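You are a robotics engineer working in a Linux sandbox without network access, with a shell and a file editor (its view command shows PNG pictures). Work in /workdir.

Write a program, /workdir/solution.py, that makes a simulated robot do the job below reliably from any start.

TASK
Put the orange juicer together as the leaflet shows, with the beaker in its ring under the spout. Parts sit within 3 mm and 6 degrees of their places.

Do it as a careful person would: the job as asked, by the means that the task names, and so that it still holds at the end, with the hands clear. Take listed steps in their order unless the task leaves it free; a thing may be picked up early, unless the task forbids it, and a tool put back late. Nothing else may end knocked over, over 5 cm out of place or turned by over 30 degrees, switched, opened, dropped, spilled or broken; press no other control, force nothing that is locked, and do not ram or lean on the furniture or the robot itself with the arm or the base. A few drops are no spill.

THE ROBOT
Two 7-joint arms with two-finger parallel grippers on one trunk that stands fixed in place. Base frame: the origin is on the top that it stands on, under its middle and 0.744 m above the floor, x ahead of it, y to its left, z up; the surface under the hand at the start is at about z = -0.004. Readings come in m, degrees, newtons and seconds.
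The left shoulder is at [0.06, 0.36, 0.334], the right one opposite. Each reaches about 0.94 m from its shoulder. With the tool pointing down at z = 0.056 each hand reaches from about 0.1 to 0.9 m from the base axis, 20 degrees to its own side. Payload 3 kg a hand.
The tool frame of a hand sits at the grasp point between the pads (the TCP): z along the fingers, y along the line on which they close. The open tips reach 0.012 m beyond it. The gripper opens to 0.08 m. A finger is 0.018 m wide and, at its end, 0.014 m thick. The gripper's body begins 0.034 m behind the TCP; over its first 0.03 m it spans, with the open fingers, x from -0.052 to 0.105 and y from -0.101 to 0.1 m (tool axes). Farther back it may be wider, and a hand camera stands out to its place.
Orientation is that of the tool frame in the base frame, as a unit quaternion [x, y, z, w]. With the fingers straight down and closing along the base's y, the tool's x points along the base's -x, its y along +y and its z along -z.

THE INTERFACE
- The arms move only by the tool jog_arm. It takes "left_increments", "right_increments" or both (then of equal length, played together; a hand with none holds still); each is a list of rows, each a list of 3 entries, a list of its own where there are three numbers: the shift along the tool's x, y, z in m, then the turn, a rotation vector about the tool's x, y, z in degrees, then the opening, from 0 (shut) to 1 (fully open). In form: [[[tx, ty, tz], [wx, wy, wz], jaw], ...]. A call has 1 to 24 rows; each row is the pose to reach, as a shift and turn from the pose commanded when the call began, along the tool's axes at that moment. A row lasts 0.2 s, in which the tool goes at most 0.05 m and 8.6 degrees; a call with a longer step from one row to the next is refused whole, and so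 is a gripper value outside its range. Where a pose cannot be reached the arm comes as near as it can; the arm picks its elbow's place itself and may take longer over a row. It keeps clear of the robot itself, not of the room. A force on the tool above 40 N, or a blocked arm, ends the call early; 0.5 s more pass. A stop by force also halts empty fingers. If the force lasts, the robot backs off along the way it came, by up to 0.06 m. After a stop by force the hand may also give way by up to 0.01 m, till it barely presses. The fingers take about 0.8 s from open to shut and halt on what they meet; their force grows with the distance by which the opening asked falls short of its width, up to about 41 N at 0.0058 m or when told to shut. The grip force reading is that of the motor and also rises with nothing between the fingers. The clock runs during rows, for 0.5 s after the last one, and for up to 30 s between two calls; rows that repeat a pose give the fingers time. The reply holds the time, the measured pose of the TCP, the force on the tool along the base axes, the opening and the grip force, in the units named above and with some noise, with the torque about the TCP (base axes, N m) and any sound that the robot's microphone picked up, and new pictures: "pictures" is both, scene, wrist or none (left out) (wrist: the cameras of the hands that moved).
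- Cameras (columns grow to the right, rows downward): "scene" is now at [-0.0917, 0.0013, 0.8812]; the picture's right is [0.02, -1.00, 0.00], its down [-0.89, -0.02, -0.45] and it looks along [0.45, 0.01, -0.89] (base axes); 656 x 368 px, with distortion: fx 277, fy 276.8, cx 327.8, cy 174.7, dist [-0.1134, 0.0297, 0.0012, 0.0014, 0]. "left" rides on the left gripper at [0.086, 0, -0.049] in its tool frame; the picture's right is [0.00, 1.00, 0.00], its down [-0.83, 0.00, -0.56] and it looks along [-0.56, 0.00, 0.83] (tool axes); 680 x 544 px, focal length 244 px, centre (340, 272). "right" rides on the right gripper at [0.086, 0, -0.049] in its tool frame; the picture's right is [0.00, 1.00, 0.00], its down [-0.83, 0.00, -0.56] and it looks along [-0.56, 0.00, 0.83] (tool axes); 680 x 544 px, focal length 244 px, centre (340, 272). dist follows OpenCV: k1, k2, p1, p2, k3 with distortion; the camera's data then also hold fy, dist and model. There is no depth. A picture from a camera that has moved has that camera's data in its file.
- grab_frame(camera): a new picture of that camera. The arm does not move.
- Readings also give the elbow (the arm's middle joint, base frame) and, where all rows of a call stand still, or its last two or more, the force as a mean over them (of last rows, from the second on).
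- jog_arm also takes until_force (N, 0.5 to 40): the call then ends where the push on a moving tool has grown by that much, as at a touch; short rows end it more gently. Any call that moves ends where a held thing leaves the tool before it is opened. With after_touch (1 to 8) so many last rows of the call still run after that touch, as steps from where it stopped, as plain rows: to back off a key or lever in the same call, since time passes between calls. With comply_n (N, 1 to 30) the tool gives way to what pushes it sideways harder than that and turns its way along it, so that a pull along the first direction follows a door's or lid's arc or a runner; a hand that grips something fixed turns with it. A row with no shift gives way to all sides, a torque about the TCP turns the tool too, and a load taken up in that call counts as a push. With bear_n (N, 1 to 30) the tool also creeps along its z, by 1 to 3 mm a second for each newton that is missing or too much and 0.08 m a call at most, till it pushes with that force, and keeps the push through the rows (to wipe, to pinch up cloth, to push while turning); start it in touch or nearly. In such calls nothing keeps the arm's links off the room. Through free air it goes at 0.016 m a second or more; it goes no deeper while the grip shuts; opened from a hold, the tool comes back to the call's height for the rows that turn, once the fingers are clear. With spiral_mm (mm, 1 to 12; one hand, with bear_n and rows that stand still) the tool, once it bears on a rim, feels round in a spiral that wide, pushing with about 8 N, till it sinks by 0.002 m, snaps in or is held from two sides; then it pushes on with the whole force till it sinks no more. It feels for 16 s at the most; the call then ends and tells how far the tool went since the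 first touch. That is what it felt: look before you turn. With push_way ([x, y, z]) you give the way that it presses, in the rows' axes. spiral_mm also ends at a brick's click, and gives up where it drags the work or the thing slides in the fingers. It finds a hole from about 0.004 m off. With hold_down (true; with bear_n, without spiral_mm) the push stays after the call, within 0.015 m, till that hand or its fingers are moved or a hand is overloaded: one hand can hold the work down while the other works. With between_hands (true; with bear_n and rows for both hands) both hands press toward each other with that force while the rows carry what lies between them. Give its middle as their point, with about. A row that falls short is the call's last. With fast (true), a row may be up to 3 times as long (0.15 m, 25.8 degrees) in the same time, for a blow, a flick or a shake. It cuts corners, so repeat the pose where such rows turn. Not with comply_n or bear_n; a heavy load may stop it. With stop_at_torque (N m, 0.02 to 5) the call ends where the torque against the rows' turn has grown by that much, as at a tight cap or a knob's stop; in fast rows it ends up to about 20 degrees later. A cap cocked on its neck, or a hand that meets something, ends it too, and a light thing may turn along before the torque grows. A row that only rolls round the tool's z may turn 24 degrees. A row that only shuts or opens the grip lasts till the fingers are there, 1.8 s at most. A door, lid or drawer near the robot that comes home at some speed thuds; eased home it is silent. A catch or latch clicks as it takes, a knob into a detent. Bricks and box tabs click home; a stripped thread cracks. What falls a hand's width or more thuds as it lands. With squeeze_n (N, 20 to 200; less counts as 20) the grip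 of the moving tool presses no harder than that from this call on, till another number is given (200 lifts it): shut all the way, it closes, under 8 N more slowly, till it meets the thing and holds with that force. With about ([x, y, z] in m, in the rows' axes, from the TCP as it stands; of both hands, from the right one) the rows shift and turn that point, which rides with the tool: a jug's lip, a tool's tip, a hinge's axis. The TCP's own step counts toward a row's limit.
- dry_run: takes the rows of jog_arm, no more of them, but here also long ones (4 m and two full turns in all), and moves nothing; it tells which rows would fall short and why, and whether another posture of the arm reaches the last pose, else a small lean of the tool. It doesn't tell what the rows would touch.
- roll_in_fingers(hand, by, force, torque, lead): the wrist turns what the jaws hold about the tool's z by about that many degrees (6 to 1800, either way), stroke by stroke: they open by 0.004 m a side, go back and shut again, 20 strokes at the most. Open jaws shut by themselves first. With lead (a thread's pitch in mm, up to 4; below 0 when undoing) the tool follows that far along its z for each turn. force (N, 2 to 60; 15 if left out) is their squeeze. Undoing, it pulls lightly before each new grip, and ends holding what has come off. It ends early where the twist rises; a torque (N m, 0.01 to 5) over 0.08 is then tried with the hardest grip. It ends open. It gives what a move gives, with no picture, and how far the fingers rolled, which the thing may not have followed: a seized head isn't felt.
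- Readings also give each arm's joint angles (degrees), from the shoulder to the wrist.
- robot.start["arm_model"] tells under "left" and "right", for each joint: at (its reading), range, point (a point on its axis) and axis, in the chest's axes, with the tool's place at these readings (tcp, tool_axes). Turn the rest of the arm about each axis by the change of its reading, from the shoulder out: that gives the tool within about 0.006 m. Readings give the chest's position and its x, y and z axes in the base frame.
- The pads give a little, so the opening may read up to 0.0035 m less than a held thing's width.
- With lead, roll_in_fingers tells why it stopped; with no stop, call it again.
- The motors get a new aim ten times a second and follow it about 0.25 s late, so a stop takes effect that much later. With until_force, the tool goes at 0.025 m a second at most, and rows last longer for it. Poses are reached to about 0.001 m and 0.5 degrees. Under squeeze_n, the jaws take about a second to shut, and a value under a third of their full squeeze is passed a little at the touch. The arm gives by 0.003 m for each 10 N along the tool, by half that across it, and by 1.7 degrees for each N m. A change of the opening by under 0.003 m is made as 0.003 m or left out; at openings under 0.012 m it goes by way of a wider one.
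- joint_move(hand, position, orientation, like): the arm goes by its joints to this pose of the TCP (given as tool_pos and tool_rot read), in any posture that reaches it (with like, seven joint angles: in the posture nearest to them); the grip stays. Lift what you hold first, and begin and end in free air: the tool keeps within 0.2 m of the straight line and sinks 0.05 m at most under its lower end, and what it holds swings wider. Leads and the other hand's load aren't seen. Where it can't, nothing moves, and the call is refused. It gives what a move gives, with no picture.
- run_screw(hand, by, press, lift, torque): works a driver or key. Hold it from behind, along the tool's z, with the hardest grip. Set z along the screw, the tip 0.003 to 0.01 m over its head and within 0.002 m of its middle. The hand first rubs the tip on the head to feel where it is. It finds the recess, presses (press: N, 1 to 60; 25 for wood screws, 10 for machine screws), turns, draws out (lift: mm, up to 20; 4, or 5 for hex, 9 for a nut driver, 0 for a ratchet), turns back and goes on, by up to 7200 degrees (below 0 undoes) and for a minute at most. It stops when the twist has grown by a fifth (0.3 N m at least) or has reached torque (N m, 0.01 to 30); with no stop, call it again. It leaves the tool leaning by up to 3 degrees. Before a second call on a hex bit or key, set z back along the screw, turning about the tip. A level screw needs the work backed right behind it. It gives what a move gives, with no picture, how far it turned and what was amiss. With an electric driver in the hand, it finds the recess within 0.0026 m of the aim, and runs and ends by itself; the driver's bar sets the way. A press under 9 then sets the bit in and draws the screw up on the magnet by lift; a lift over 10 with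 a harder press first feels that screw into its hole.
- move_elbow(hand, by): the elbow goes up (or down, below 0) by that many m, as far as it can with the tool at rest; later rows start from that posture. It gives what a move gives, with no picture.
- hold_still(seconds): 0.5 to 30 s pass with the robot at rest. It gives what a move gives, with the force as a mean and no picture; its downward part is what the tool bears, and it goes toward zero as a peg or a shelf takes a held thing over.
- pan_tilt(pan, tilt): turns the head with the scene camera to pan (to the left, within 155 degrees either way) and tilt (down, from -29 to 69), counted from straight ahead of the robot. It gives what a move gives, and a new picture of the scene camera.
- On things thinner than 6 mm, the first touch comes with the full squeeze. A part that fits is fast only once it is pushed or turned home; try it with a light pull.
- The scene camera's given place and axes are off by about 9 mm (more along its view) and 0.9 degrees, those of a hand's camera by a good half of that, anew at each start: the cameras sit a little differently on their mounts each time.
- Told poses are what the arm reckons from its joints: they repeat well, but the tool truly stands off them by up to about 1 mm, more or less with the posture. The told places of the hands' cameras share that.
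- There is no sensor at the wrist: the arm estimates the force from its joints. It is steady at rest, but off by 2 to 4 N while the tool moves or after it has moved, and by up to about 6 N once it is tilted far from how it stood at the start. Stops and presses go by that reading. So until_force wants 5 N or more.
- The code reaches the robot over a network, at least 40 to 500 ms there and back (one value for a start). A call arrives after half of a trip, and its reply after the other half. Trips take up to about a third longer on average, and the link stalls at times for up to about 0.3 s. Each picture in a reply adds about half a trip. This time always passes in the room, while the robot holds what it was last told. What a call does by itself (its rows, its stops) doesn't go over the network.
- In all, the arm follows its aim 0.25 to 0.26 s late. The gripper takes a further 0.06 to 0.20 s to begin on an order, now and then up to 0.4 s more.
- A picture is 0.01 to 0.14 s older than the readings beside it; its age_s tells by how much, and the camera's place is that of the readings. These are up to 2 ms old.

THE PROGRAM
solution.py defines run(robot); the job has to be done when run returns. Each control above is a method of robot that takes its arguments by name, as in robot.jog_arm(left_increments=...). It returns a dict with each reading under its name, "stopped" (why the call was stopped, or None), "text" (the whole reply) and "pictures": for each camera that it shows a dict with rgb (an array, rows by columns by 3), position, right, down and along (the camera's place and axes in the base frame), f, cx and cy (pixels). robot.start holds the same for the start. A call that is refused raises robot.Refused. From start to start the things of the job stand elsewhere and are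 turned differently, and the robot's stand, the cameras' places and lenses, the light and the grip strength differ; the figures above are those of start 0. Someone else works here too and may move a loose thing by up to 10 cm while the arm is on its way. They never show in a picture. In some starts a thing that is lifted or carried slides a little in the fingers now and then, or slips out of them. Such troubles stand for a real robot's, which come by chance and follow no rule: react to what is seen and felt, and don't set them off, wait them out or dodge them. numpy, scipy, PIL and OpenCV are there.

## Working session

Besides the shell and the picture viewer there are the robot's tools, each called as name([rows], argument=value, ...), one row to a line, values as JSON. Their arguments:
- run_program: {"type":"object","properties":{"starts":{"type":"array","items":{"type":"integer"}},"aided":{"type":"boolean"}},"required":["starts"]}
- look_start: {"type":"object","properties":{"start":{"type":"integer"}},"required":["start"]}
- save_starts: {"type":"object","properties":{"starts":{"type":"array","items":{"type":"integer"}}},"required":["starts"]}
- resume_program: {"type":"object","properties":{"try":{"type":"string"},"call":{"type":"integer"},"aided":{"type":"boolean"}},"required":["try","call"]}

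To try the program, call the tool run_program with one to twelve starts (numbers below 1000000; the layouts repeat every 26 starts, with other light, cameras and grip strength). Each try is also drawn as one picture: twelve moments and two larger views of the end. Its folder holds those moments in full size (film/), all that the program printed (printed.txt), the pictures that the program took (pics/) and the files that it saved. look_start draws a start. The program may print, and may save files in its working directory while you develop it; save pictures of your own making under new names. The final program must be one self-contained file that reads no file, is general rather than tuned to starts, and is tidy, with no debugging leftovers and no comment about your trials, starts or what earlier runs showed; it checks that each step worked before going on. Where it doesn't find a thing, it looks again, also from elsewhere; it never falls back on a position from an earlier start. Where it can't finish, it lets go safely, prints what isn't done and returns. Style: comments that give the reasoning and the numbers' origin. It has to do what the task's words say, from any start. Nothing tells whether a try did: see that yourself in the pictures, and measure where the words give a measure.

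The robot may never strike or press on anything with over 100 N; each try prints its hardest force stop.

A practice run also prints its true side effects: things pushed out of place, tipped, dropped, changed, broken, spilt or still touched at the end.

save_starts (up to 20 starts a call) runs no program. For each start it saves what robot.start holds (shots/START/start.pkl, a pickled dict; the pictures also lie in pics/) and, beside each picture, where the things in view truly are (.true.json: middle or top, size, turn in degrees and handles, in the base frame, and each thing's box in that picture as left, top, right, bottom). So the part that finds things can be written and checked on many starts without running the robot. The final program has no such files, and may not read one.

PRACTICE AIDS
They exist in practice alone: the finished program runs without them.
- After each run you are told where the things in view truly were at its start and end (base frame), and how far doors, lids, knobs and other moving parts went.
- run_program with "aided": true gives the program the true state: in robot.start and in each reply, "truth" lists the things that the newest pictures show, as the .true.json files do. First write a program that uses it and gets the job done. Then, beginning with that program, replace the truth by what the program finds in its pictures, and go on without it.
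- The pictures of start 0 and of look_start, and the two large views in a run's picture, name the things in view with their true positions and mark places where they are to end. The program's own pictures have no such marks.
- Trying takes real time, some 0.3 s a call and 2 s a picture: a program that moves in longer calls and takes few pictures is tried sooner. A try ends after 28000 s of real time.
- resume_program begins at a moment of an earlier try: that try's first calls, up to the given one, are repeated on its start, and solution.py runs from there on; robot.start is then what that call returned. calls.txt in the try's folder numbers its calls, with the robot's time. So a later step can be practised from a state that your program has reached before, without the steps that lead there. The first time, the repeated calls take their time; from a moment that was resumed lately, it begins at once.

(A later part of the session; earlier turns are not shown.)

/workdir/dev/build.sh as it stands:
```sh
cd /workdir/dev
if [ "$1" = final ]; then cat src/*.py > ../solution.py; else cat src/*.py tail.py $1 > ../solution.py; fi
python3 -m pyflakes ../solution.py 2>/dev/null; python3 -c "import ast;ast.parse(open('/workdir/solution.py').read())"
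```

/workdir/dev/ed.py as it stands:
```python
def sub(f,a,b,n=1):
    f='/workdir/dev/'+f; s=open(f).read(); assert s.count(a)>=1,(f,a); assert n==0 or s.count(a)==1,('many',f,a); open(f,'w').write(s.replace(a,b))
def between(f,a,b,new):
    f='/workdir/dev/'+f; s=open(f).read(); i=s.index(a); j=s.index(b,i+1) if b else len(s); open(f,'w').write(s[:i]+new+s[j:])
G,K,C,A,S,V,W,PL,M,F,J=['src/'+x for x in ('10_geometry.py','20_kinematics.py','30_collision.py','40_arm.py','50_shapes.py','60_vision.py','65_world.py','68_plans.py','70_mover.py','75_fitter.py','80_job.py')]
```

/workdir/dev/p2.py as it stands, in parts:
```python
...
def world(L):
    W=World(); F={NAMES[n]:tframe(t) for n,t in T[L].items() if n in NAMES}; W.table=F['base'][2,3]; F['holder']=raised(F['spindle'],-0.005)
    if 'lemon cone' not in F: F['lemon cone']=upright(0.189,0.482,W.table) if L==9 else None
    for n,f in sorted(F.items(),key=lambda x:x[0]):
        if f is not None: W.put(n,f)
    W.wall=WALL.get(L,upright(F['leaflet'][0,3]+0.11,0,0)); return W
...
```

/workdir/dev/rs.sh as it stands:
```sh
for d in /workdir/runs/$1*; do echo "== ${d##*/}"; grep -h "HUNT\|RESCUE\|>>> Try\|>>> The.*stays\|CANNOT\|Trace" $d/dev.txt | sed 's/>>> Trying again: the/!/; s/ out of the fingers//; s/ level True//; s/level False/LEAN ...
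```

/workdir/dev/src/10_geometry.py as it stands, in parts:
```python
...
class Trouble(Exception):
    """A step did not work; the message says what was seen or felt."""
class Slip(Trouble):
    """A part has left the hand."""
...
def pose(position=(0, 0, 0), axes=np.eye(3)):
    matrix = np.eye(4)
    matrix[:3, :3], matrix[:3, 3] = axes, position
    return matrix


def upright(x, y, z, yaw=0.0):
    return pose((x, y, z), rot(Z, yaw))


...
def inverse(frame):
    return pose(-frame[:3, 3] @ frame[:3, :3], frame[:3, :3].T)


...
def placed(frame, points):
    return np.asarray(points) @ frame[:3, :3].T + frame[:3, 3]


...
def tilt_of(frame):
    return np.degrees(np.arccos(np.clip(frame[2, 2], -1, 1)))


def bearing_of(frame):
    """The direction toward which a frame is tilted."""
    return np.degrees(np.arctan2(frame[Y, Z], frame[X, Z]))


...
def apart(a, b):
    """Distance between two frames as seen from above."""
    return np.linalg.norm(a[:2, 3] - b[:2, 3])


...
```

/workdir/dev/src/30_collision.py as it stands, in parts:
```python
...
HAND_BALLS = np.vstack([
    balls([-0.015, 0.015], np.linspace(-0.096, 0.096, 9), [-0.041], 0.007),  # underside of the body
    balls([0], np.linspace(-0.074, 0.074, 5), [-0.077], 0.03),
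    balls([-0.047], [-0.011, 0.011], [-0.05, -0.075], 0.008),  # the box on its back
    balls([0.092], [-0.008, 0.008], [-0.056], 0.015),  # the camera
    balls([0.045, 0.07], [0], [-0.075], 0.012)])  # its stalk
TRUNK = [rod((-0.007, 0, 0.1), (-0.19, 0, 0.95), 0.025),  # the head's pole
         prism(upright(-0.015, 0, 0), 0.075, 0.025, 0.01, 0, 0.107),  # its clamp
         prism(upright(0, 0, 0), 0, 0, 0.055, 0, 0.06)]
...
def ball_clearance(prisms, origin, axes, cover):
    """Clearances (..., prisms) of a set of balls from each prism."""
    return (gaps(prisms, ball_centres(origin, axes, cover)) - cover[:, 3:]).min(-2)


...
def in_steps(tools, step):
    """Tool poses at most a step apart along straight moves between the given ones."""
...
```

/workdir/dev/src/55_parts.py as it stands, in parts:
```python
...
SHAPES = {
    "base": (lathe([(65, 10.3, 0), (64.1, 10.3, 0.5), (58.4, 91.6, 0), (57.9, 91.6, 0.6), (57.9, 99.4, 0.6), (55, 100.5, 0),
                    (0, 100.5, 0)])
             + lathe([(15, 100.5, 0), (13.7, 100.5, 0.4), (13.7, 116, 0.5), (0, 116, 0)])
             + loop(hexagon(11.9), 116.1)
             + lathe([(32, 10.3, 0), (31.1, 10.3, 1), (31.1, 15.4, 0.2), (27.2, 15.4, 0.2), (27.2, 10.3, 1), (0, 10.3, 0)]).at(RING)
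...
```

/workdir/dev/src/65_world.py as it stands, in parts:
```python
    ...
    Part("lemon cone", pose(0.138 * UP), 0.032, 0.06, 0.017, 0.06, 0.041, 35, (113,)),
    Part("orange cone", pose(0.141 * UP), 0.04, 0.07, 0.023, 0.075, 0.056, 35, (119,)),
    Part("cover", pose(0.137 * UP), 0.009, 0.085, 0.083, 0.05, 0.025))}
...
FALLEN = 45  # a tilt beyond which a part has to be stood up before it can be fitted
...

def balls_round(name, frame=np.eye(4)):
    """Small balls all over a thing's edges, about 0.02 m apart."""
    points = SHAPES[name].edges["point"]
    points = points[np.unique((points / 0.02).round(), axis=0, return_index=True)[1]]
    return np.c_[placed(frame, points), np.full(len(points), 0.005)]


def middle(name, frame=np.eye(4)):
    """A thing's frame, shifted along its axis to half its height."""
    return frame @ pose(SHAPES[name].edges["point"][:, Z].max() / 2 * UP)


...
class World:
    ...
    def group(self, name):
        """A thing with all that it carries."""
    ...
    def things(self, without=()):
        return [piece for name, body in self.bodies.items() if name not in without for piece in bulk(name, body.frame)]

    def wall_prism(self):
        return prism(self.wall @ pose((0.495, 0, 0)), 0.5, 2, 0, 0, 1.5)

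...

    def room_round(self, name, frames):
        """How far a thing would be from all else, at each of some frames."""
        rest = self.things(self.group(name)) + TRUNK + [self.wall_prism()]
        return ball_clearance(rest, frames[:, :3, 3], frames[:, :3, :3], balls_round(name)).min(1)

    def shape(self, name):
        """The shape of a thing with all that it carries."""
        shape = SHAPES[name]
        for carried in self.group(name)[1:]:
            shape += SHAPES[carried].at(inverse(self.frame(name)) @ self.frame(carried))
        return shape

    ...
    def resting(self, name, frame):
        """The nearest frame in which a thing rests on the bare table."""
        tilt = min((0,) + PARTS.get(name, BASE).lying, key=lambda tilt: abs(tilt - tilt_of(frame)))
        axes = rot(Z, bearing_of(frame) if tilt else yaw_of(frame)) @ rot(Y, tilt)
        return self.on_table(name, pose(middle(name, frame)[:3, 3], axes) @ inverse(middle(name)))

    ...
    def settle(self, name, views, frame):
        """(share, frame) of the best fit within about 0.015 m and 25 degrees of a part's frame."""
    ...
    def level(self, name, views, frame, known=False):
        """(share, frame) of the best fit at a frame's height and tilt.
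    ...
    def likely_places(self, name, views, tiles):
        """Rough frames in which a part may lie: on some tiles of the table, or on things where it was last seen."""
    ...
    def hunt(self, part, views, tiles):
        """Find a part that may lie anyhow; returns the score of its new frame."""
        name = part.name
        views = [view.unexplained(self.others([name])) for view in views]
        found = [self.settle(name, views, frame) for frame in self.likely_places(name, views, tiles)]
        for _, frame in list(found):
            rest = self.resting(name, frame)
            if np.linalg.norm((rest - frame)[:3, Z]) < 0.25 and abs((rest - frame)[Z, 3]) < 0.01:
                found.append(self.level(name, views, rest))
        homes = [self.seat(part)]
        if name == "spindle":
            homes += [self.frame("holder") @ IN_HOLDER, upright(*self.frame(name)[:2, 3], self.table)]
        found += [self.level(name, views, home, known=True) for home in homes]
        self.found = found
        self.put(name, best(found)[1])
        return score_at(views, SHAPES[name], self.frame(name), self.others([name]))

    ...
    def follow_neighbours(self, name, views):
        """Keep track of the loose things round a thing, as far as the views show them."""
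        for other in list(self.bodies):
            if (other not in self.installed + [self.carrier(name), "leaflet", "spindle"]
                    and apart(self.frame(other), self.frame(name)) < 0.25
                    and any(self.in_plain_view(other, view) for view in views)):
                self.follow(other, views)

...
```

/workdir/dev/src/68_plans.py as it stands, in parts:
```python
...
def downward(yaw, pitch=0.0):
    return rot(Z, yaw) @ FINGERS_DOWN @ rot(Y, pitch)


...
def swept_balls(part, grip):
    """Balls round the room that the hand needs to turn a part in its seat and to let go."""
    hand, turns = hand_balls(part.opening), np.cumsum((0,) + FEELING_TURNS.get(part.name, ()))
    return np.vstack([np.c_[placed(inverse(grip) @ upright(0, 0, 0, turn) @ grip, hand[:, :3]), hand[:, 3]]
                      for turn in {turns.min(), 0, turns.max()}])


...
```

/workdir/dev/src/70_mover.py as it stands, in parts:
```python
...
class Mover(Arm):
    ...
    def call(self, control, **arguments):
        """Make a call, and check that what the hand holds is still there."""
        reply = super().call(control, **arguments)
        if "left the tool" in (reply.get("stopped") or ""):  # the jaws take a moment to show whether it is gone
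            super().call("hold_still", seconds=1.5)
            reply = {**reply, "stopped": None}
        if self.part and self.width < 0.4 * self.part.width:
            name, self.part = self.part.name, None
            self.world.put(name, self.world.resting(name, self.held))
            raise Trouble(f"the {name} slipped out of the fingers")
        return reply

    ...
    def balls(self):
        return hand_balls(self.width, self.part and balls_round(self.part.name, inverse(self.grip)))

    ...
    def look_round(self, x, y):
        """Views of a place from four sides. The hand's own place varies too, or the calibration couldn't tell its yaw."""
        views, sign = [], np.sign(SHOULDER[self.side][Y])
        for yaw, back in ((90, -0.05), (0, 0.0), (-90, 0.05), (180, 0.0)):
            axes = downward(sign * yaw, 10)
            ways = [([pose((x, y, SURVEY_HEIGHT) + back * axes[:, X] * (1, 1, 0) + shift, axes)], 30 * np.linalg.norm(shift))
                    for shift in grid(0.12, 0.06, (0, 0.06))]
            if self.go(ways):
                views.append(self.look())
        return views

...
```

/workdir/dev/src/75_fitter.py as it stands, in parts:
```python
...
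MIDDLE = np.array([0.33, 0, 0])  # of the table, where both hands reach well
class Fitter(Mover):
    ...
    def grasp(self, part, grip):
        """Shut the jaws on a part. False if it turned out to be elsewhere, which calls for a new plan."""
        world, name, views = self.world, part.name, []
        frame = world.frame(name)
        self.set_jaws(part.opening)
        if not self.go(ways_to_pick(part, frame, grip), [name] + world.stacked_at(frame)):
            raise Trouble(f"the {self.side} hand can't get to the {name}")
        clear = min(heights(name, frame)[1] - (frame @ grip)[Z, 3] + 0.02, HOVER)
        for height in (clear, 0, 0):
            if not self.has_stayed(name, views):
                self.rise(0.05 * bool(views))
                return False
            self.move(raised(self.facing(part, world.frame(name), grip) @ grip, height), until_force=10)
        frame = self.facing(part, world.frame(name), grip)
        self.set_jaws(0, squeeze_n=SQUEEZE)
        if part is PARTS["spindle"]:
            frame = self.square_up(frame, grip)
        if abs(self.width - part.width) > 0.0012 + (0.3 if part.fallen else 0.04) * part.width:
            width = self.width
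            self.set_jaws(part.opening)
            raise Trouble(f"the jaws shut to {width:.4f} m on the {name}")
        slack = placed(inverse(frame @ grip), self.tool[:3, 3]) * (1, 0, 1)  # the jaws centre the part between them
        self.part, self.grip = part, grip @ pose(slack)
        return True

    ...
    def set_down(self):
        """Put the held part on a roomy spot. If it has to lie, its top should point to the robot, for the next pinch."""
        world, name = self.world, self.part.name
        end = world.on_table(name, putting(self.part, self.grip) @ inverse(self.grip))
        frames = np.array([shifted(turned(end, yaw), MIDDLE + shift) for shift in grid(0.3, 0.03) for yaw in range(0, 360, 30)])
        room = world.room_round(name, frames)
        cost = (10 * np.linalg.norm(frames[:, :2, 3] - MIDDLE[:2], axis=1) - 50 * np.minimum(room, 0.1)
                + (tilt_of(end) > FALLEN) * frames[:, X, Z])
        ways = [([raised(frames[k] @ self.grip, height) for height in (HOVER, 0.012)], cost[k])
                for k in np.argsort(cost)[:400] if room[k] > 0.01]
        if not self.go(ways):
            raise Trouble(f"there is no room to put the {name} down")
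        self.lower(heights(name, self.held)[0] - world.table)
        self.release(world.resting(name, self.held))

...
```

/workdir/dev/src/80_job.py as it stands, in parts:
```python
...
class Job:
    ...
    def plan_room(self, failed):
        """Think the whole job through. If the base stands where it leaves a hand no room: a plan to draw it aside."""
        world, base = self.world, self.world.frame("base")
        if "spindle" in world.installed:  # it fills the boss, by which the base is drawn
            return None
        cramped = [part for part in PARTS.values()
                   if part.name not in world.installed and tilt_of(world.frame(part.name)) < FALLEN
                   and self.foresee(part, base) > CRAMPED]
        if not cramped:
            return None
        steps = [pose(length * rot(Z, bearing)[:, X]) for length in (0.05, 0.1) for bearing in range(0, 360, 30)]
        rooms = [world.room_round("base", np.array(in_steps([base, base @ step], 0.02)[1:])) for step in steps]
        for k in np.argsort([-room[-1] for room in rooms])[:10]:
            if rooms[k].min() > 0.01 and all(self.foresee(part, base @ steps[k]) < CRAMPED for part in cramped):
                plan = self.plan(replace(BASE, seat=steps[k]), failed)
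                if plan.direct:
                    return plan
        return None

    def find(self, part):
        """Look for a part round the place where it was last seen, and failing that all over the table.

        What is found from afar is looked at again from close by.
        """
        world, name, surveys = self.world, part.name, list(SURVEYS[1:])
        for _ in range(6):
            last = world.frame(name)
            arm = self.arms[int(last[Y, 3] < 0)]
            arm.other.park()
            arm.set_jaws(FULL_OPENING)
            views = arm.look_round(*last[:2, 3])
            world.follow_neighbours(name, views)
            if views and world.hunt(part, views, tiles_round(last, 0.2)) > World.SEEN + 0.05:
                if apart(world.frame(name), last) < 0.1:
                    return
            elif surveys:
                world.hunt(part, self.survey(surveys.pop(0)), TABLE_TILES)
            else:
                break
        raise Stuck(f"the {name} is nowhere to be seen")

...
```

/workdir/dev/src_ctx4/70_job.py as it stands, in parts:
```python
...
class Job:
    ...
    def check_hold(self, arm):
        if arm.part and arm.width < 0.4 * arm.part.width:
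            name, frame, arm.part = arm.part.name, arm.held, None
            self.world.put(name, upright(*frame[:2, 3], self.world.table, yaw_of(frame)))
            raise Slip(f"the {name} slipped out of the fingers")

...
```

```bash
cd /workdir/dev && grep -n "Slip" src/*; cat src/20_kinematics.py src/30_collision.py
```

```text
src/10_geometry.py:16:class Slip(Trouble):
src/80_job.py:186:                if not isinstance(trouble, Slip):
# ---------------------------------------------------------------------------
# Arm kinematics. Link lengths, signs and ranges are those of the robot's
# arm_model with all joints turned to zero.
# ---------------------------------------------------------------------------
SIDES = ("left", "right")
SHOULDER = {"left": np.array([0.06, 0.36, 0.334]), "right": np.array([0.06, -0.36, 0.334])}
JOINT_SIGNS = {"left": np.array([-1.0, 1, -1, 1, -1, 1, -1]), "right": np.ones(7)}
JOINT_RANGE = np.array([[-164.0, 164], [-99, 99], [-164, 164], [6, 170],
                        [-164, 164], [-33, 179], [-209, 119]])  # the elbow folds shut at 170
SHOULDER_TO_ELBOW = np.array([0.0825, 0, 0.316])
ELBOW_TO_WRIST = np.array([-0.0825, 0, 0.384])
WRIST_TO_TCP = np.array([-0.088, 0, 0.207])
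LAST_JOINT_SAMPLES = np.arange(-205.0, 116.0, 5.0)


def link_frames(side, joints):
    """(origin, axes) of shoulder, upper arm, forearm, wrist and tool, for postures (..., 7)."""
    q = np.asarray(joints, float) * JOINT_SIGNS[side]
    leaning = rot(Z, q[..., 0]) @ rot(Y, q[..., 1])
    upper = leaning @ rot(Z, q[..., 2])
    elbow = SHOULDER[side] + upper @ SHOULDER_TO_ELBOW
    bent = upper @ rot(Y, q[..., 3])
    wrist = elbow + bent @ ELBOW_TO_WRIST
    forearm = bent @ rot(Z, q[..., 4])
    last = forearm @ rot(Y, q[..., 5])
    tool = wrist + last @ WRIST_TO_TCP, last @ rot(Z, q[..., 6])
    return (SHOULDER[side], leaning), (elbow, upper), (wrist, forearm), (wrist, last), tool


def tool_pose(side, joints):
    return pose(*link_frames(side, joints)[-1])


def postures(side, tool):
    """All postures that reach a tool pose, in closed form; NaN where there is none.

    The last joint's angle is the free parameter. It fixes the wrist's place, whose distance
    from the shoulder gives the elbow's bend. Wrist and shoulder each have two solutions.
    """
    signs = JOINT_SIGNS[side]
    q7 = LAST_JOINT_SAMPLES * signs[6]
    last = tool[:3, :3] @ rot(Z, -q7)
    reach = SHOULDER[side] - tool[:3, 3] + last @ WRIST_TO_TCP
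    a, b = np.linalg.norm(SHOULDER_TO_ELBOW), np.linalg.norm(ELBOW_TO_WRIST)
    straight = np.arcsin(SHOULDER_TO_ELBOW[0] / a) - np.arcsin(ELBOW_TO_WRIST[0] / b)
    found = []
    with np.errstate(invalid="ignore"):
        q4 = np.degrees(straight + np.arccos(((reach ** 2).sum(1) - a * a - b * b) / (2 * a * b)))
        in_forearm = -(rot(Y, -q4) @ SHOULDER_TO_ELBOW + ELBOW_TO_WRIST)
        in_last = np.einsum("nji,nj->ni", last, reach)
        spread = np.arccos(in_forearm[:, Z] / np.hypot(in_last[:, X], in_last[:, Z]))
        for wrist_way in (1, -1):
            q6 = np.degrees(np.arctan2(-in_last[:, X], in_last[:, Z]) + wrist_way * spread)
            turned = np.einsum("nij,nj->ni", rot(Y, q6), in_last)
            q5 = np.degrees(np.arctan2(0, in_forearm[:, X]) - np.arctan2(turned[:, Y], turned[:, X]))
            upper = last @ rot(Y, -q6) @ rot(Z, -q5) @ rot(Y, -q4)
            for way in (1, -1):
                q1 = np.degrees(np.arctan2(way * upper[:, 1, 2], way * upper[:, 0, 2]))
                q2 = way * np.degrees(np.arccos(np.clip(upper[:, 2, 2], -1, 1)))
                q3 = np.degrees(np.arctan2(way * upper[:, 2, 1], -way * upper[:, 2, 0]))
                found.append(np.stack([q1, q2, q3, q4, q5, q6, q7], 1) * signs)
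    middle = JOINT_RANGE.mean(1)
    return wrapped(np.concatenate(found) - middle) + middle


def joint_room(joints):
    """Degrees left to the nearest joint limit; negative beyond it or without a solution."""
    room = np.minimum(joints - JOINT_RANGE[:, 0], JOINT_RANGE[:, 1] - joints).min(-1)
    return np.nan_to_num(room, nan=-1.0)


def reaching(side, tool, room=2.0):
    joints = postures(side, tool)
    return joints[joint_room(joints) > room]


def awkwardness(side, joints):
    """Low for a posture with the elbow up, an untwisted arm and room in every joint."""
    elbow_height = link_frames(side, joints)[1][0][..., Z]
    twist = np.abs(joints[..., [0, 2, 4]]) @ [0.004, 0.008, 0.006]
    return (twist + 8 * np.maximum(0.58 - elbow_height, 0) + 0.04 * np.maximum(5 - joints[..., 5], 0)
            + 0.15 * np.maximum(14 - joint_room(joints), 0))


def follow(side, joints, tools):
    """Postures (len(tools), n, 7) that the least joint motion passes on a way through tool poses.

    This is close to what the arm does by itself in a jog; like the arm, it spares a joint
    that nears its limit. A posture that loses the way turns to NaN.
    """
    nudges = np.vstack([np.zeros(7), 0.01 * np.eye(7)])
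    passed = []
    for tool in tools:
        for _ in range(5):
            tcp, axes = link_frames(side, joints[:, None] + nudges)[-1]
            turn = np.cross(axes, tool[:3, :3], axisa=-2, axisb=-2).sum(-2) / 2
            miss = np.concatenate([tool[:3, 3] - tcp, 0.3 * turn], -1)
            slope = (miss[:, :1] - miss[:, 1:]) / 0.01
            ease = np.ones(joints.shape + (1,))
            for _ in range(2):
                damped = np.swapaxes(slope, 1, 2) @ (ease * slope) + 1e-9 * np.eye(6)
                step = (ease * slope @ np.linalg.solve(damped, miss[:, 0, :, None]))[..., 0]
                room = np.where(step > 0, JOINT_RANGE[:, 1] - joints, joints - JOINT_RANGE[:, 0])
                ease = np.clip((room - 4) / 10, 0.1, 1)[..., None] ** 2
            joints = joints + step / np.maximum(np.abs(step).max(1, keepdims=True) / 12, 1)
        passed.append(np.where(np.linalg.norm(miss[:, :1], axis=2) < 0.001, joints, np.nan))
    return np.array(passed)


# ---------------------------------------------------------------------------
# Clearances. The moving arm is a set of balls, whatever stands still a set of prisms.
# The robot's sizes come from its data sheet and from calibrated pictures of it.
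# ---------------------------------------------------------------------------
def prism(frame, half_x, half_y, radius, bottom, top, wall=np.inf, padding=0.0):
    """A rectangle with a border of radius around it, drawn out along the frame's z; a tube, if it has a wall."""
    return frame @ pose((0, 0, (bottom + top) / 2)), (half_x, half_y, (top - bottom) / 2, radius, wall, padding)


def rod(start, end, radius):
    start, end = np.asarray(start, float), np.asarray(end, float)
    axes = Rotation.align_vectors([end - start], [UP])[0].as_matrix()
    return prism(pose(start, axes), 0, 0, radius, 0, np.linalg.norm(end - start))


def gaps(prisms, points):
    """Signed distances (..., prisms) from points (..., 3) to the prisms."""
    frames, sizes = (np.array(column, np.float32) for column in zip(*prisms))
    flat = points.reshape(-1, 3).astype(np.float32)
    over = [np.abs(flat @ frames[:, :3, k].T - (frames[:, :3, k] * frames[:, :3, 3]).sum(1)) - sizes[:, k]
            for k in (X, Y, Z)]
    aside = np.sqrt(np.maximum(over[X], 0) ** 2 + np.maximum(over[Y], 0) ** 2) - sizes[:, 3]
    aside = np.maximum(aside, -aside - sizes[:, 4])
    outside = np.sqrt(np.maximum(aside, 0) ** 2 + np.maximum(over[Z], 0) ** 2)
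    inside = np.minimum(np.maximum(aside, over[Z]), 0)
    return (outside + inside - sizes[:, 5]).reshape(points.shape[:-1] + (-1,))


def balls(xs, ys, zs, radius):
    return np.array([(x, y, z, radius) for x in xs for y in ys for z in zs], float)


LINK_BALLS = [  # in the order of link_frames
    np.vstack([balls([0], [-0.08, -0.03, 0.03, 0.08], [0], 0.058), balls([0], [-0.035], [-0.06], 0.06),
               balls([0], [0.035], [0.06], 0.06), balls([0], [0], [0.12, 0.17], 0.06)]),
    np.vstack([balls([-0.0825], [0], [-0.1], 0.06), balls([-0.045], [0.025], [-0.045], 0.058),
               balls([0], [-0.06, 0, 0.06], [0], 0.056)]),
    np.vstack([balls([0], [0], [-0.33, -0.28, -0.22], 0.06), balls([0], [0.045], [-0.175], 0.046),
               balls([0], [0.085], [-0.125, -0.07], 0.036), balls([0], [-0.005, 0.04, 0.082], [0], 0.052)]),
    balls([-0.088], [0], [-0.04, 0.015, 0.07], 0.05),
    np.vstack([balls([-0.02, 0.02], [0], [-0.125], 0.027), balls([0], [-0.066, 0.066], [-0.128], 0.025)])]
LINK_RADII = np.vstack(LINK_BALLS)[:, 3]
SHOULDER_BALLS = slice(0, 8)
BEYOND_ELBOW_BALLS = slice(16, None)
HAND_BALLS = np.vstack([
    balls([-0.015, 0.015], np.linspace(-0.096, 0.096, 9), [-0.041], 0.007),  # underside of the body
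    balls([0], np.linspace(-0.074, 0.074, 5), [-0.077], 0.03),
    balls([-0.047], [-0.011, 0.011], [-0.05, -0.075], 0.008),  # the box on its back
    balls([0.092], [-0.008, 0.008], [-0.056], 0.015),  # the camera
    balls([0.045, 0.07], [0], [-0.075], 0.012)])  # its stalk
TRUNK = [rod((-0.007, 0, 0.1), (-0.19, 0, 0.95), 0.025),  # the head's pole
         prism(upright(-0.015, 0, 0), 0.075, 0.025, 0.01, 0, 0.107),  # its clamp
         prism(upright(0, 0, 0), 0, 0, 0.055, 0, 0.06)]
TRUNK += [prism(upright(x - back, y, 0), *sizes) for x, y, _ in SHOULDER.values() for back, *sizes in (
    (0, 0, 0, 0.07, 0, 0.3),  # an arm's column
    (0.04, 0.04, 0, 0.1, 0, 0.15),  # its foot, with the 0.02 m that the robot keeps from it
    (0.065, 0.06, 0.07, 0.04, 0, 0.03))]  # the plate under that


def hand_balls(opening, load=None):
    """Balls round hand, fingers and what they hold, in the tool frame."""
    pad = opening / 2 + 0.007
    fingers = [balls([-0.003, 0.003], [-pad, pad], [0.005, -0.006], 0.007),
               balls([0], [-pad - 0.008, pad + 0.008], [-0.022], 0.011)]
    return np.vstack([HAND_BALLS] + fingers + ([] if load is None else [load]))


def ball_centres(origin, axes, cover):
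    return origin[..., None, :] + cover[:, :3] @ np.swapaxes(axes, -1, -2)


def ball_clearance(prisms, origin, axes, cover):
    """Clearances (..., prisms) of a set of balls from each prism."""
    return (gaps(prisms, ball_centres(origin, axes, cover)) - cover[:, 3:]).min(-2)


def link_centres(side, joints):
    return np.concatenate([ball_centres(*frame, cover)
                           for frame, cover in zip(link_frames(side, joints), LINK_BALLS)], -2)


def arm_clearance(side, joints, prisms, hand):
    """Clearance of the links from the prisms, and of links and hand from their own shoulder."""
    centres = link_centres(side, joints)
    from_prisms = gaps(prisms, centres[:, SHOULDER_BALLS.stop:]).min(2) - LINK_RADII[SHOULDER_BALLS.stop:]
    far = np.hstack([centres[:, BEYOND_ELBOW_BALLS], ball_centres(*link_frames(side, joints)[-1], hand)])
    radii = np.concatenate([LINK_RADII[BEYOND_ELBOW_BALLS], hand[:, 3]])[:, None] + LINK_RADII[SHOULDER_BALLS]
    from_shoulder = np.linalg.norm(far[:, :, None] - centres[:, None, SHOULDER_BALLS], axis=3) - radii
    return np.minimum(from_prisms.min(1), from_shoulder.min((1, 2)))


def arm_prisms(side, joints):
    """An arm that stands still, as an obstacle for the other, with 0.015 m to spare."""
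    links = [prism(pose(centre), 0, 0, 0, 0, 0, padding=radius + 0.015)
             for centre, radius in zip(link_centres(side, joints), LINK_RADII)]
    return links + [prism(tool_pose(side, joints) @ pose((0.026, 0, 0)), 0.08, 0.1, 0, -0.11, 0.012, padding=0.015)]


class Router:
    """Finds straight joint moves that lead from one posture to another through free air.

    The arm keeps a margin from everything, and the hand stays above a floor height. An end
    that breaks these rules may be left or reached on a slope that leads out of the breach.
    """
    MARGIN = 0.03
    WEIGHTS = np.array([1, 1.5, 1, 1, 0.7, 0.7, 0.4])  # how far each joint swings the arm

    def __init__(self, side, start, goal, prisms, hand, floor, max_tilt, rng):
        self.side, self.prisms, self.hand, self.floor, self.rng = side, prisms, hand, floor, rng
        self.ends = np.array([start, goal])
        self.end_places, self.end_gaps, self.end_lows, end_tilts = self.measure(self.ends)
        self.max_tilt = max(max_tilt, end_tilts.max() + 10)
        self.room = min(joint_room(self.ends).min() - 0.1, 7)

    def measure(self, joints):
        tcp, axes = link_frames(self.side, joints)[-1]
        centres = ball_centres(tcp, axes, self.hand)
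        gap = np.minimum((gaps(self.prisms, centres).min(-1) - self.hand[:, 3]).min(-1),
                         arm_clearance(self.side, joints, self.prisms, self.hand))
        lowest = (centres[..., Z] - self.hand[:, 3]).min(-1)
        return tcp, gap, lowest, np.degrees(np.arccos(np.clip(-axes[:, 2, 2], -1, 1)))

    def allowed(self, joints):
        tcp, gap, lowest, tilt = self.measure(joints)
        away = np.linalg.norm(tcp[:, None] - self.end_places, axis=2)
        # Past these angles the elbow swings out behind, and the hand folds back on the forearm.
        return ((gap >= np.minimum((self.end_gaps - 0.002 + 0.15 * away).min(1), self.MARGIN))
                & (lowest >= np.minimum((self.end_lows - 0.015 + 0.3 * away).min(1), self.floor))
                & (tilt <= self.max_tilt) & (joint_room(joints) >= self.room)
                & (joints[:, 1] > min(-45, self.ends[:, 1].min() - 5)) & (joints[:, 5] < 125))

    def line(self, a, b):
        return np.linspace(a, b, 3 + int(self.length(a, b) / 2.5))

    def length(self, a, b):
        return np.linalg.norm((a - b) * self.WEIGHTS, axis=-1)

    def clear(self, a, b):
        return self.allowed(self.line(a, b)).all()

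    def grow(self, tree, target, reach):
        """Extend a tree of ways toward a posture; returns the new way, or None if it is stuck."""
        way = tree[self.length(np.array([way[-1] for way in tree]), target).argmin()]
        share = min(reach / (self.length(way[-1], target) + 1e-9), 1)
        line = self.line(way[-1], way[-1] + share * (target - way[-1]))
        free = np.cumprod(self.allowed(line)).sum()
        if free < min(len(line), 6):
            return None
        tree.append(way + [line[-1 if free == len(line) else free - 3]])
        return tree[-1]

    def search(self):
        """RRT-connect: trees from both ends grow toward random postures and toward each other."""
        start, goal = self.ends
        trees = [[start]], [[goal]]
        for turn in range(1200):
            own = turn % 2
            if turn < 8:
                above = reaching(self.side, raised(tool_pose(self.side, self.ends[own]), 0.05 * (1 + turn // 2)))
                target = above[self.length(above, self.ends[own]).argmin()] if len(above) else self.ends[own]
            else:
                target = (start + self.rng.uniform(-0.1, 1.1, 7) * (goal - start)
                          + self.rng.normal(size=7) * 25 * self.rng.uniform(0.3, 1.5 + turn / 400)
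                          + self.rng.uniform() * np.array([0, -25, 0, -25, 0, 30, 0]))
            way = self.grow(trees[own], target, 70)
            back = way and self.grow(trees[1 - own], way[-1], np.inf)
            if back and self.length(back[-1], way[-1]) < 1e-6:
                return (way + back[-2::-1])[::1 - 2 * own]
        return None

    def tighten(self, way):
        """Drop the corners that can be cut, and pull the others in."""
        for _ in range(12):
            k = 1
            while k < len(way) - 1:
                if self.clear(way[k - 1], way[k + 1]):
                    del way[k]
                    continue
                aim = way[k - 1] + self.rng.uniform() * (way[k + 1] - way[k - 1])
                moved = way[k] + self.rng.uniform(0, 0.8, 7) * (aim - way[k])
                if self.clear(way[k - 1], moved) and self.clear(moved, way[k + 1]):
                    way[k] = moved
                k += 1
        return way

    def split(self, a, b):
        """joint_move refuses to sink 0.05 m or stray 0.2 m from the straight line; stay well within."""
        tcp = link_frames(self.side, self.line(a, b))[-1][0]
        stray = np.linalg.norm(tcp - np.linspace(tcp[0], tcp[-1], len(tcp)), axis=1).max()
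        if stray < 0.12 and tcp[:, Z].min() > min(tcp[0, Z], tcp[-1, Z]) - 0.03:
            return [b]
        return self.split(a, (a + b) / 2) + self.split((a + b) / 2, b)

    def route(self):
        """The postures to hop to, or None."""
        way = list(self.ends) if self.clear(*self.ends) else self.search()
        if way is None:
            return None
        way = self.tighten(way)
        return [hop for a, b in zip(way, way[1:]) for hop in self.split(a, b)]


@dataclass
class Approach:
    """A jog that is clear from its first tool pose to its last, and the posture to begin it in."""
    tools: list
    joints: np.ndarray
    cost: float


def in_steps(tools, step):
    """Tool poses at most a step apart along straight moves between the given ones."""
    fine = [tools[0]]
    for a, b in zip(tools, tools[1:]):
        count = 1 + int(np.linalg.norm(b[:3, 3] - a[:3, 3]) / step)
        fine += [pose(a[:3, 3] + (b - a)[:3, 3] * (k + 1) / count, b[:3, :3]) for k in range(count)]
    return fine


def crowding(gap):
    """The cost of a clearance: none from 0.025 m on, and steep below 0.008 m."""
    return 30 * np.maximum(0.025 - gap, 0) + 300 * np.maximum(0.008 - gap, 0)


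def find_approaches(side, ways, prisms, hand, now, count=1):
    """The best few of the offered ways, each a (tool poses, cost) pair, that an arm can go."""
    offers = []
    for tools, cost in ways:
        fine = np.array(in_steps(tools, 0.02))
        gap = ball_clearance(prisms, fine[:, :3, 3], fine[:, :3, :3], hand).min(0)
        joints = reaching(side, tools[-1]) if gap.min() > 0.002 else []
        if len(joints):
            costs = (cost + crowding(gap).sum() + awkwardness(side, joints)
                     + 0.001 * np.abs(joints - now).sum(1))
            order = np.argsort(costs)
            tried = np.concatenate([order[:4], order[4::max(len(order) // 8, 1)]])
            offers.append((costs.min(), fine, tools, joints[tried], costs[tried]))
    found = []
    for least, fine, tools, joints, costs in sorted(offers, key=lambda offer: offer[0]):
        if len(found) >= count and found[count - 1].cost < least:
            break
        passed = follow(side, joints, fine[::-1])
        gap = arm_clearance(side, passed.reshape(-1, 7), prisms, hand).reshape(len(fine), -1).min(0)
        room = joint_room(passed).min(0)
        costs = costs + 0.15 * np.maximum(12 - room, 0) + crowding(gap - 0.006)
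        costs[~((room > 1.5) & (gap > 0.006))] = np.inf
        if np.isfinite(costs.min()):
            found.append(Approach(tools, passed[-1, costs.argmin()], costs.min()))
            found.sort(key=lambda approach: approach.cost)
    return found[:count]
```

```bash
cd /workdir/dev && cat p9.py; sh rs.sh 028_start90 150
```

```text
from p2 import *
class FL:
    def __init__(s): s.start={f'{a}_grip_width':0.08 for a in SIDES}
def job(L):
    j=Job(FL()); j.world=world(L)
    for a in j.arms: a.world=j.world
    return j
def desc(j,p):
    if p.cost==np.inf: return 'NONE'
    f=j.world.frame(p.part.name); t=f@p.grip; e=putting(p.part,p.grip)
    return f"{p.cost:.1f} {p.arm.side[0]} pitch {np.degrees(np.arcsin(t[2,0])):.0f}/{np.degrees(np.arcsin(e[2,0])):.0f} skew {np.degrees(np.arcsin(min(1,abs(p.grip[2,1])))):.0f} at {p.grip[2,3]*1000:.0f} z {(t[2,3]-j.world.table)*1000:.0f} w {p.part.width*1000:.0f}/{p.part.opening*1000:.0f} end {tilt_of(e@inverse(p.grip)):.0f}"
def lay(W,n,x,y,yaw): return W.resting(n,pose((x,y,0),rot(Z,yaw)@rot(Y,PARTS[n].lying[0]))@inverse(middle(n)))
def gap(W,n,f): return gaps(W.things([n])+TRUNK+[W.wall_prism()],placed(f,SHAPES[n].edges['point'])).min()
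if __name__=='__main__':
  rng=np.random.default_rng(int(sys.argv[1])); roll=int(sys.argv[2])
  for n in sys.argv[4:]:
    for _ in range(int(sys.argv[3])):
        L=int(rng.integers(26)); j=job(L); W=j.world
        if len(W.bodies)<10: continue
        for m in list(PARTS)[:list(PARTS).index(n)]: W.put(m,W.seat(PARTS[m])); W.installed.append(m)
        p0=W.frame(n)[:2,3]
        while True:
            yaw=rng.uniform(0,360); f=lay(W,n,*p0+rng.normal(size=2)*0.08,yaw)
            if gap(W,n,f)>0 and f[0,3]>0: break
        if roll:
            d=rot(Z,yaw+90)[:,0]*0.003
            if d[0]<0: d=-d
            while gap(W,n,f)>0.001 and abs(f[1,3])<0.55: f=shifted(f,d)
        W.put(n,f); t0=time.process_time(); p=j.plan(PARTS[n])
        near=min([(gaps(q,placed(f,SHAPES[n].edges['point'])).min(),k) for k,q in [('wall',[W.wall_prism()]),('trunk',TRUNK)]+[(k,bulk(k,b.frame)) for k,b in W.bodies.items() if k!=n]])
        print(n[:3],L,f[:2,3].round(2),f'{wrapped(yaw-yaw_of(W.wall)):.0f} {near[1][:5]} {near[0]*1000:.0f}:',desc(j,p),round(time.process_time()-t0),flush=True)
== 028_start90
[56] ! beaker slipped.
[70] HUNT beaker 4 0.54 0.36 [ 535.7 -107.4 25] cerr [0. 0.1 0. ] tilt 88/88
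[70] RESCUE right -10 -10 skew 15 at [-6. -0.8 28] w 59.85 end 88
[109] HUNT beaker 4 0.52 0.35 [ 215. -165.6 25] cerr [-0.3 0.1 1. ] tilt 88/88
[109] RESCUE left 0 0 skew 0 at [-0. 0. 27] w 54.79 end 88
[157] HUNT beaker 4 0.49 0.34 [ 214.8 -138.5 25] cerr [ 0.3 -0.5 0. ] tilt 88/88
[157] RESCUE left 30 -55 skew 0 at [ 0. -0. 63] w 58.10 end 3
[204] HUNT beaker 4 0.62 0.42 [ 176.2 -150.1 -0] err [ 0.2 -0.1 0]
[266] ! spindle slipped.
[287] HUNT spindle 4 0.67 0.43 [111.7 -84.8 5] cerr [0.3 0.1 0] tilt 90/90
[307] HUNT spindle 4 0.57 0.33 [111.5 -85.1 5] cerr [-0.1 -0.3 0] tilt 90/90
[307] RESCUE left -30 -29 skew 0 at [-9.4 -0. 25] w 13.86 end 91
[356] HUNT spindle 4 0.59 0.30 [ 183.7 -118.4 4] cerr [-0.3 1.4 -0] tilt 90/90 LEANS
[356] RESCUE left -20 70 skew 0 at [-5.8 5.7 59] w 13.32 end 0.03
[382] ! left hand can't get to the spindle.
[403] HUNT spindle 4 0.59 0.31 [ 184.1 -118.3 7. ] cerr [0.1 1.7 1] tilt 90/90 LEANS
[403] RESCUE right -30 60 skew 0 at [-6.3 5.8 35. ] w 13.22 end 0.05
[404] ! right hand can't get to the spindle.
[417] HUNT spindle 4 0.61 0.33 [ 184.3 -119.8 5] cerr [0.3 0.2 0] tilt 90/90
[417] RESCUE right -20 70 skew 0 at [-8.9 -0. 59] w 13.86 end 0
[438] ! spindle slipped.
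[453] HUNT spindle 4 0.69 0.38 [147.2 -48. 5] cerr [ 0.5 -1.2 0] tilt 90/90
[453] RESCUE right 20 20 skew 75 at [-8.9 -0. 35. ] w 70.52 end 90
[495] HUNT spindle 4 0.66 0.31 [261. 87.3 5] cerr [-0.5 0.4 0] tilt 90/90
[495] RESCUE right 40 -50 skew 0 at [-9.5 -0. 59] w 13.86 end 0
[537] HUNT spindle 4 0.44 0.60 [ 189.3 -149.7 -0] err [-0.7 -0.7 0] yaw 0.1
[670] ! lemon slipped.
[691] HUNT lemon 4 0.81 0.65 [132.8 187.9 -0] err [-0.2 0.9 0]
[762] ! orange slipped.
[776] HUNT orange 4 0.86 0.58 [ 288.8 -157.3 34] cerr [-1. 0.3 0. ] tilt 119/119
[789] HUNT orange 4 0.85 0.57 [ 288.9 -157.4 34] cerr [-0.9 0.1 0. ] tilt 119/119
[789] RESCUE right -20 -20 skew 38 at [-3.9 2.8 14] w 61.62 end 119
[806] ! orange slipped.
[822] HUNT orange 4 0.84 0.56 [ 291.7 -136.3 34] cerr [-0.8 0.1 0. ] tilt 119/119
[822] RESCUE left -30 -30 skew 38 at [-3.9 2.8 14] w 61.62 end 119
[866] HUNT orange 4 0.88 0.54 [381.8 238.6 34] cerr [-0.4 -0.3 0. ] tilt 119/118
[866] RESCUE right -30 62 skew 0 at [-0. -0. 19] w 57.47 end 27
[908] HUNT orange 4 0.85 0.48 [ 273.1 -238.3 -0] err [ 0.1 -0.3 0]
[965] ! cover slipped.
[979] HUNT cover 4 0.68 0.50 [ 565.8 -289.9 -0] err [-0.2 0.1 0]
```

```bash
cd /workdir/dev && cat seg.sh; sed -n '/^\[356\]/,/^\[417\]/p' ../runs/028_start90/dev.txt | cut -c1-220; sed -n '357,384p' ../runs/028_start90/calls.txt | cut -c1-200
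```

```text
# seg.sh TRY from to
awk -F'[][]' -v a=$2 -v b=$3 '$2+0>=a && $2+0<=b && /^\[/' /workdir/runs/*$1/dev.txt | grep -v "STOPPED\|spiral" | cut -c1-${4:-170}
[356]    follow base 4 True [0.75] moved 0.5 err [-0.1 -0.6  0. ] yaw -0.1
[356] HUNT spindle 4 score 0.59 share 0.30 [ 183.7 -118.4    4.5] cerr [-0.3  1.4 -0.5] tilt 90/90 level False
[356] PLAN bowl 0.99 ('left', 0, True) cpu 1 t 831.80
[356] PLAN strainer 3.98 ('right', 0, True) cpu 2 t 831.80
[356] PLAN lemon cone 2.61 ('right', 0, True) cpu 0 t 831.80
[356] PLAN orange cone 2.08 ('right', 0, True) cpu 0 t 831.80
[356] PLAN cover 0.78 ('right', 0, True) cpu 0 t 831.80
[356] RESCUE left pitch -20 70 skew 0 at [-5.8  5.7 59.5] w 13.32 end 0.03
[356] PLAN spindle 12.49 ('left', 70, False) cpu 2 t 831.80
[360]    travel right True 4 [-130.   -8.    0.  132.    0.   56.    0.]
[365] REFUSED joint_move it found no way there; nothing moved
[367] REFUSED joint_move it found no way there; nothing moved
[369] REFUSED joint_move it found no way there; nothing moved
[371] REFUSED joint_move it found no way there; nothing moved
[372] REFUSED joint_move it found no way there; nothing moved
[373] REFUSED joint_move it found no way there; nothing moved
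[377] REFUSED joint_move it found no way there; nothing moved
[378] REFUSED joint_move it found no way there; nothing moved
[379] REFUSED joint_move it found no way there; nothing moved
[382]    travel left False 21 [121.  21. -34. 140. -22.  23. 109.]
[382] >>> Trying again: the left hand can't get to the spindle.
[388]    travel left True 5 [-130.   -8.    0.  132.    0.   56.    0.]
[403]    follow base 4 True [0.76] moved 0.2 err [-0.1 -0.8  0. ] yaw -0.1
[403] HUNT spindle 4 score 0.59 share 0.31 [ 184.1 -118.3    7. ] cerr [0.1 1.7 1.9] tilt 90/90 level False
[403] PLAN bowl 0.99 ('left', 0, True) cpu 2 t 926.90
[403] PLAN strainer 3.97 ('right', 0, True) cpu 2 t 926.90
[403] PLAN lemon cone 2.60 ('right', 0, True) cpu 0 t 926.90
[403] PLAN orange cone 2.08 ('right', 0, True) cpu 0 t 926.90
[403] PLAN cover 0.78 ('right', 0, True) cpu 0 t 926.90
[403] RESCUE right pitch -30 60 skew 0 at [-6.3  5.8 35. ] w 13.22 end 0.05
[403] PLAN spindle 11.00 ('right', 60, False) cpu 1 t 926.90
[404] >>> Trying again: the right hand can't get to the spindle.
[417]    follow base 4 True [0.76] moved 0.2 err [-0.1 -0.6  0. ] yaw -0.0
357 855.7 s joint_move
358 858.0 s joint_move
359 860.6 s joint_move
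360 863.7 s joint_move
361 864.8 s jog_arm
362 868.9 s joint_move
363 871.8 s joint_move
364 874.2 s joint_move
365 877.1 s joint_move
366 878.8 s joint_move
367 880.2 s joint_move
368 883.1 s jog_arm
369 884.1 s jog_arm
370 885.0 s jog_arm
371 886.9 s jog_arm
372 887.8 s jog_arm
373 888.8 s jog_arm
374 890.5 s jog_arm
375 894.3 s joint_move
376 896.5 s joint_move
377 898.8 s joint_move
378 901.2 s joint_move
379 903.6 s joint_move
380 905.5 s jog_arm
381 907.5 s joint_move
382 909.5 s joint_move
383 912.2 s joint_move
384 913.5 s hold_still
```

```bash
cd /workdir/dev && cp -r src src_ctx7 && cat > x1.py <<'EOF'
from ed import *
sub(M,'raise Trouble(f"the {name} slipped','raise Slip(f"the {name} slipped')
sub(W,'0.075, 0.056, 35, (119,))','0.075, 0.056, 31, (119,))')
between(W,'        found = [self.settle(name, views, frame) for frame in self.likely_places','        homes = [self.seat','''        found = []
        for rough in self.likely_places(name, views, tiles):
            share, frame = self.settle(name, views, rough)
            may_lean = self.room_round(name, [frame])[0] < 0.002
            found.append((share * (1 if may_lean else 0.6), frame))
            rest = self.resting(name, frame)
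            if np.linalg.norm((rest - frame)[:3, Z]) < 0.25 and abs((rest - frame)[Z, 3]) < 0.01:
                found.append(self.level(name, views, rest))
''')
sub(W,'        self.found = found\n','')
between(W,'    def room_round(','    def shape(','''    def room_round(self, name, frames, cover=None):
        """How far a thing, or some balls that go with it, would be from all else at each of some frames."""
        rest, frames = self.things(self.group(name)) + TRUNK + [self.wall_prism()], np.array(frames)
        cover = balls_round(name) if cover is None else cover
        return ball_clearance(rest, frames[:, :3, 3], frames[:, :3, :3], cover).min(1)

''')
between(W,'def balls_round(','def middle(','''def balls_round(name):
    """Small balls all over a thing's edges, about 0.02 m apart."""
    points = SHAPES[name].edges["point"]
    points = points[np.unique((points / 0.02).round(), axis=0, return_index=True)[1]]
    return np.c_[points, np.full(len(points), 0.005)]


''')
sub(C,'''LINK_BALLS = [''','''def balls_at(frame, cover):
    return np.c_[placed(frame, cover[:, :3]), cover[:, 3]]


LINK_BALLS = [''')
sub(M,'balls_round(self.part.name, inverse(self.grip))','balls_at(inverse(self.grip), balls_round(self.part.name))')
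sub(PL,'''np.c_[placed(inverse(grip) @ upright(0, 0, 0, turn) @ grip, hand[:, :3]), hand[:, 3]]''','''balls_at(inverse(grip) @ upright(0, 0, 0, turn) @ grip, hand)''')
sub(J,'np.array(in_steps([base, base @ step], 0.02)[1:])','in_steps([base, base @ step], 0.02)[1:]')
between(F,'        room = world.room_round(name, frames)','        ways = [','''        room = world.room_round(name, frames)
        cost = 10 * np.linalg.norm(frames[:, :2, 3] - MIDDLE[:2], axis=1) - 50 * np.minimum(room, 0.1)
        if tilt_of(end) > FALLEN:
            pinch = inverse(end) @ pose(middle(name, end)[:3, 3], downward(bearing_of(end), 45))
            hand = balls_at(pinch, np.vstack([HAND_BALLS, balls([0], [0], [-0.15, -0.23], 0.06)]))  # with the wrist
            cost += frames[:, X, Z] - 50 * np.minimum(world.room_round(name, frames, hand), 0.03)
''')
sub(F,'''        if abs(self.width - part.width) > 0.0012 + (0.3 if part.fallen else 0.04) * part.width:
''','''        if part.fallen and 0.008 < self.width < part.width + 0.012:  # it may swing round as the jaws shut
            part = replace(part, width=self.width)
        if abs(self.width - part.width) > 0.0012 + 0.04 * part.width:
''')
sub(J,'''            world.follow_neighbours(name, views)
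            if views and''','''            world.follow_neighbours(name, views)
            if views and''')
EOF
PYTHONPATH=. python3 x1.py && grep -n "balls_round(" src/* *.py | cut -c1-150; sh build.sh
```

```text
src/65_world.py:66:def balls_round(name):
src/65_world.py:151:        cover = balls_round(name) if cover is None else cover
src/70_mover.py:42:        return hand_balls(self.width, self.part and balls_at(inverse(self.grip), balls_round(self.part.name)))
x1.py:17:        cover = balls_round(name) if cover is None else cover
x1.py:21:between(W,'def balls_round(','def middle(','''def balls_round(name):
x1.py:34:sub(M,'balls_round(self.part.name, inverse(self.grip))','balls_at(inverse(self.grip), balls_round(self.part.name))')
```

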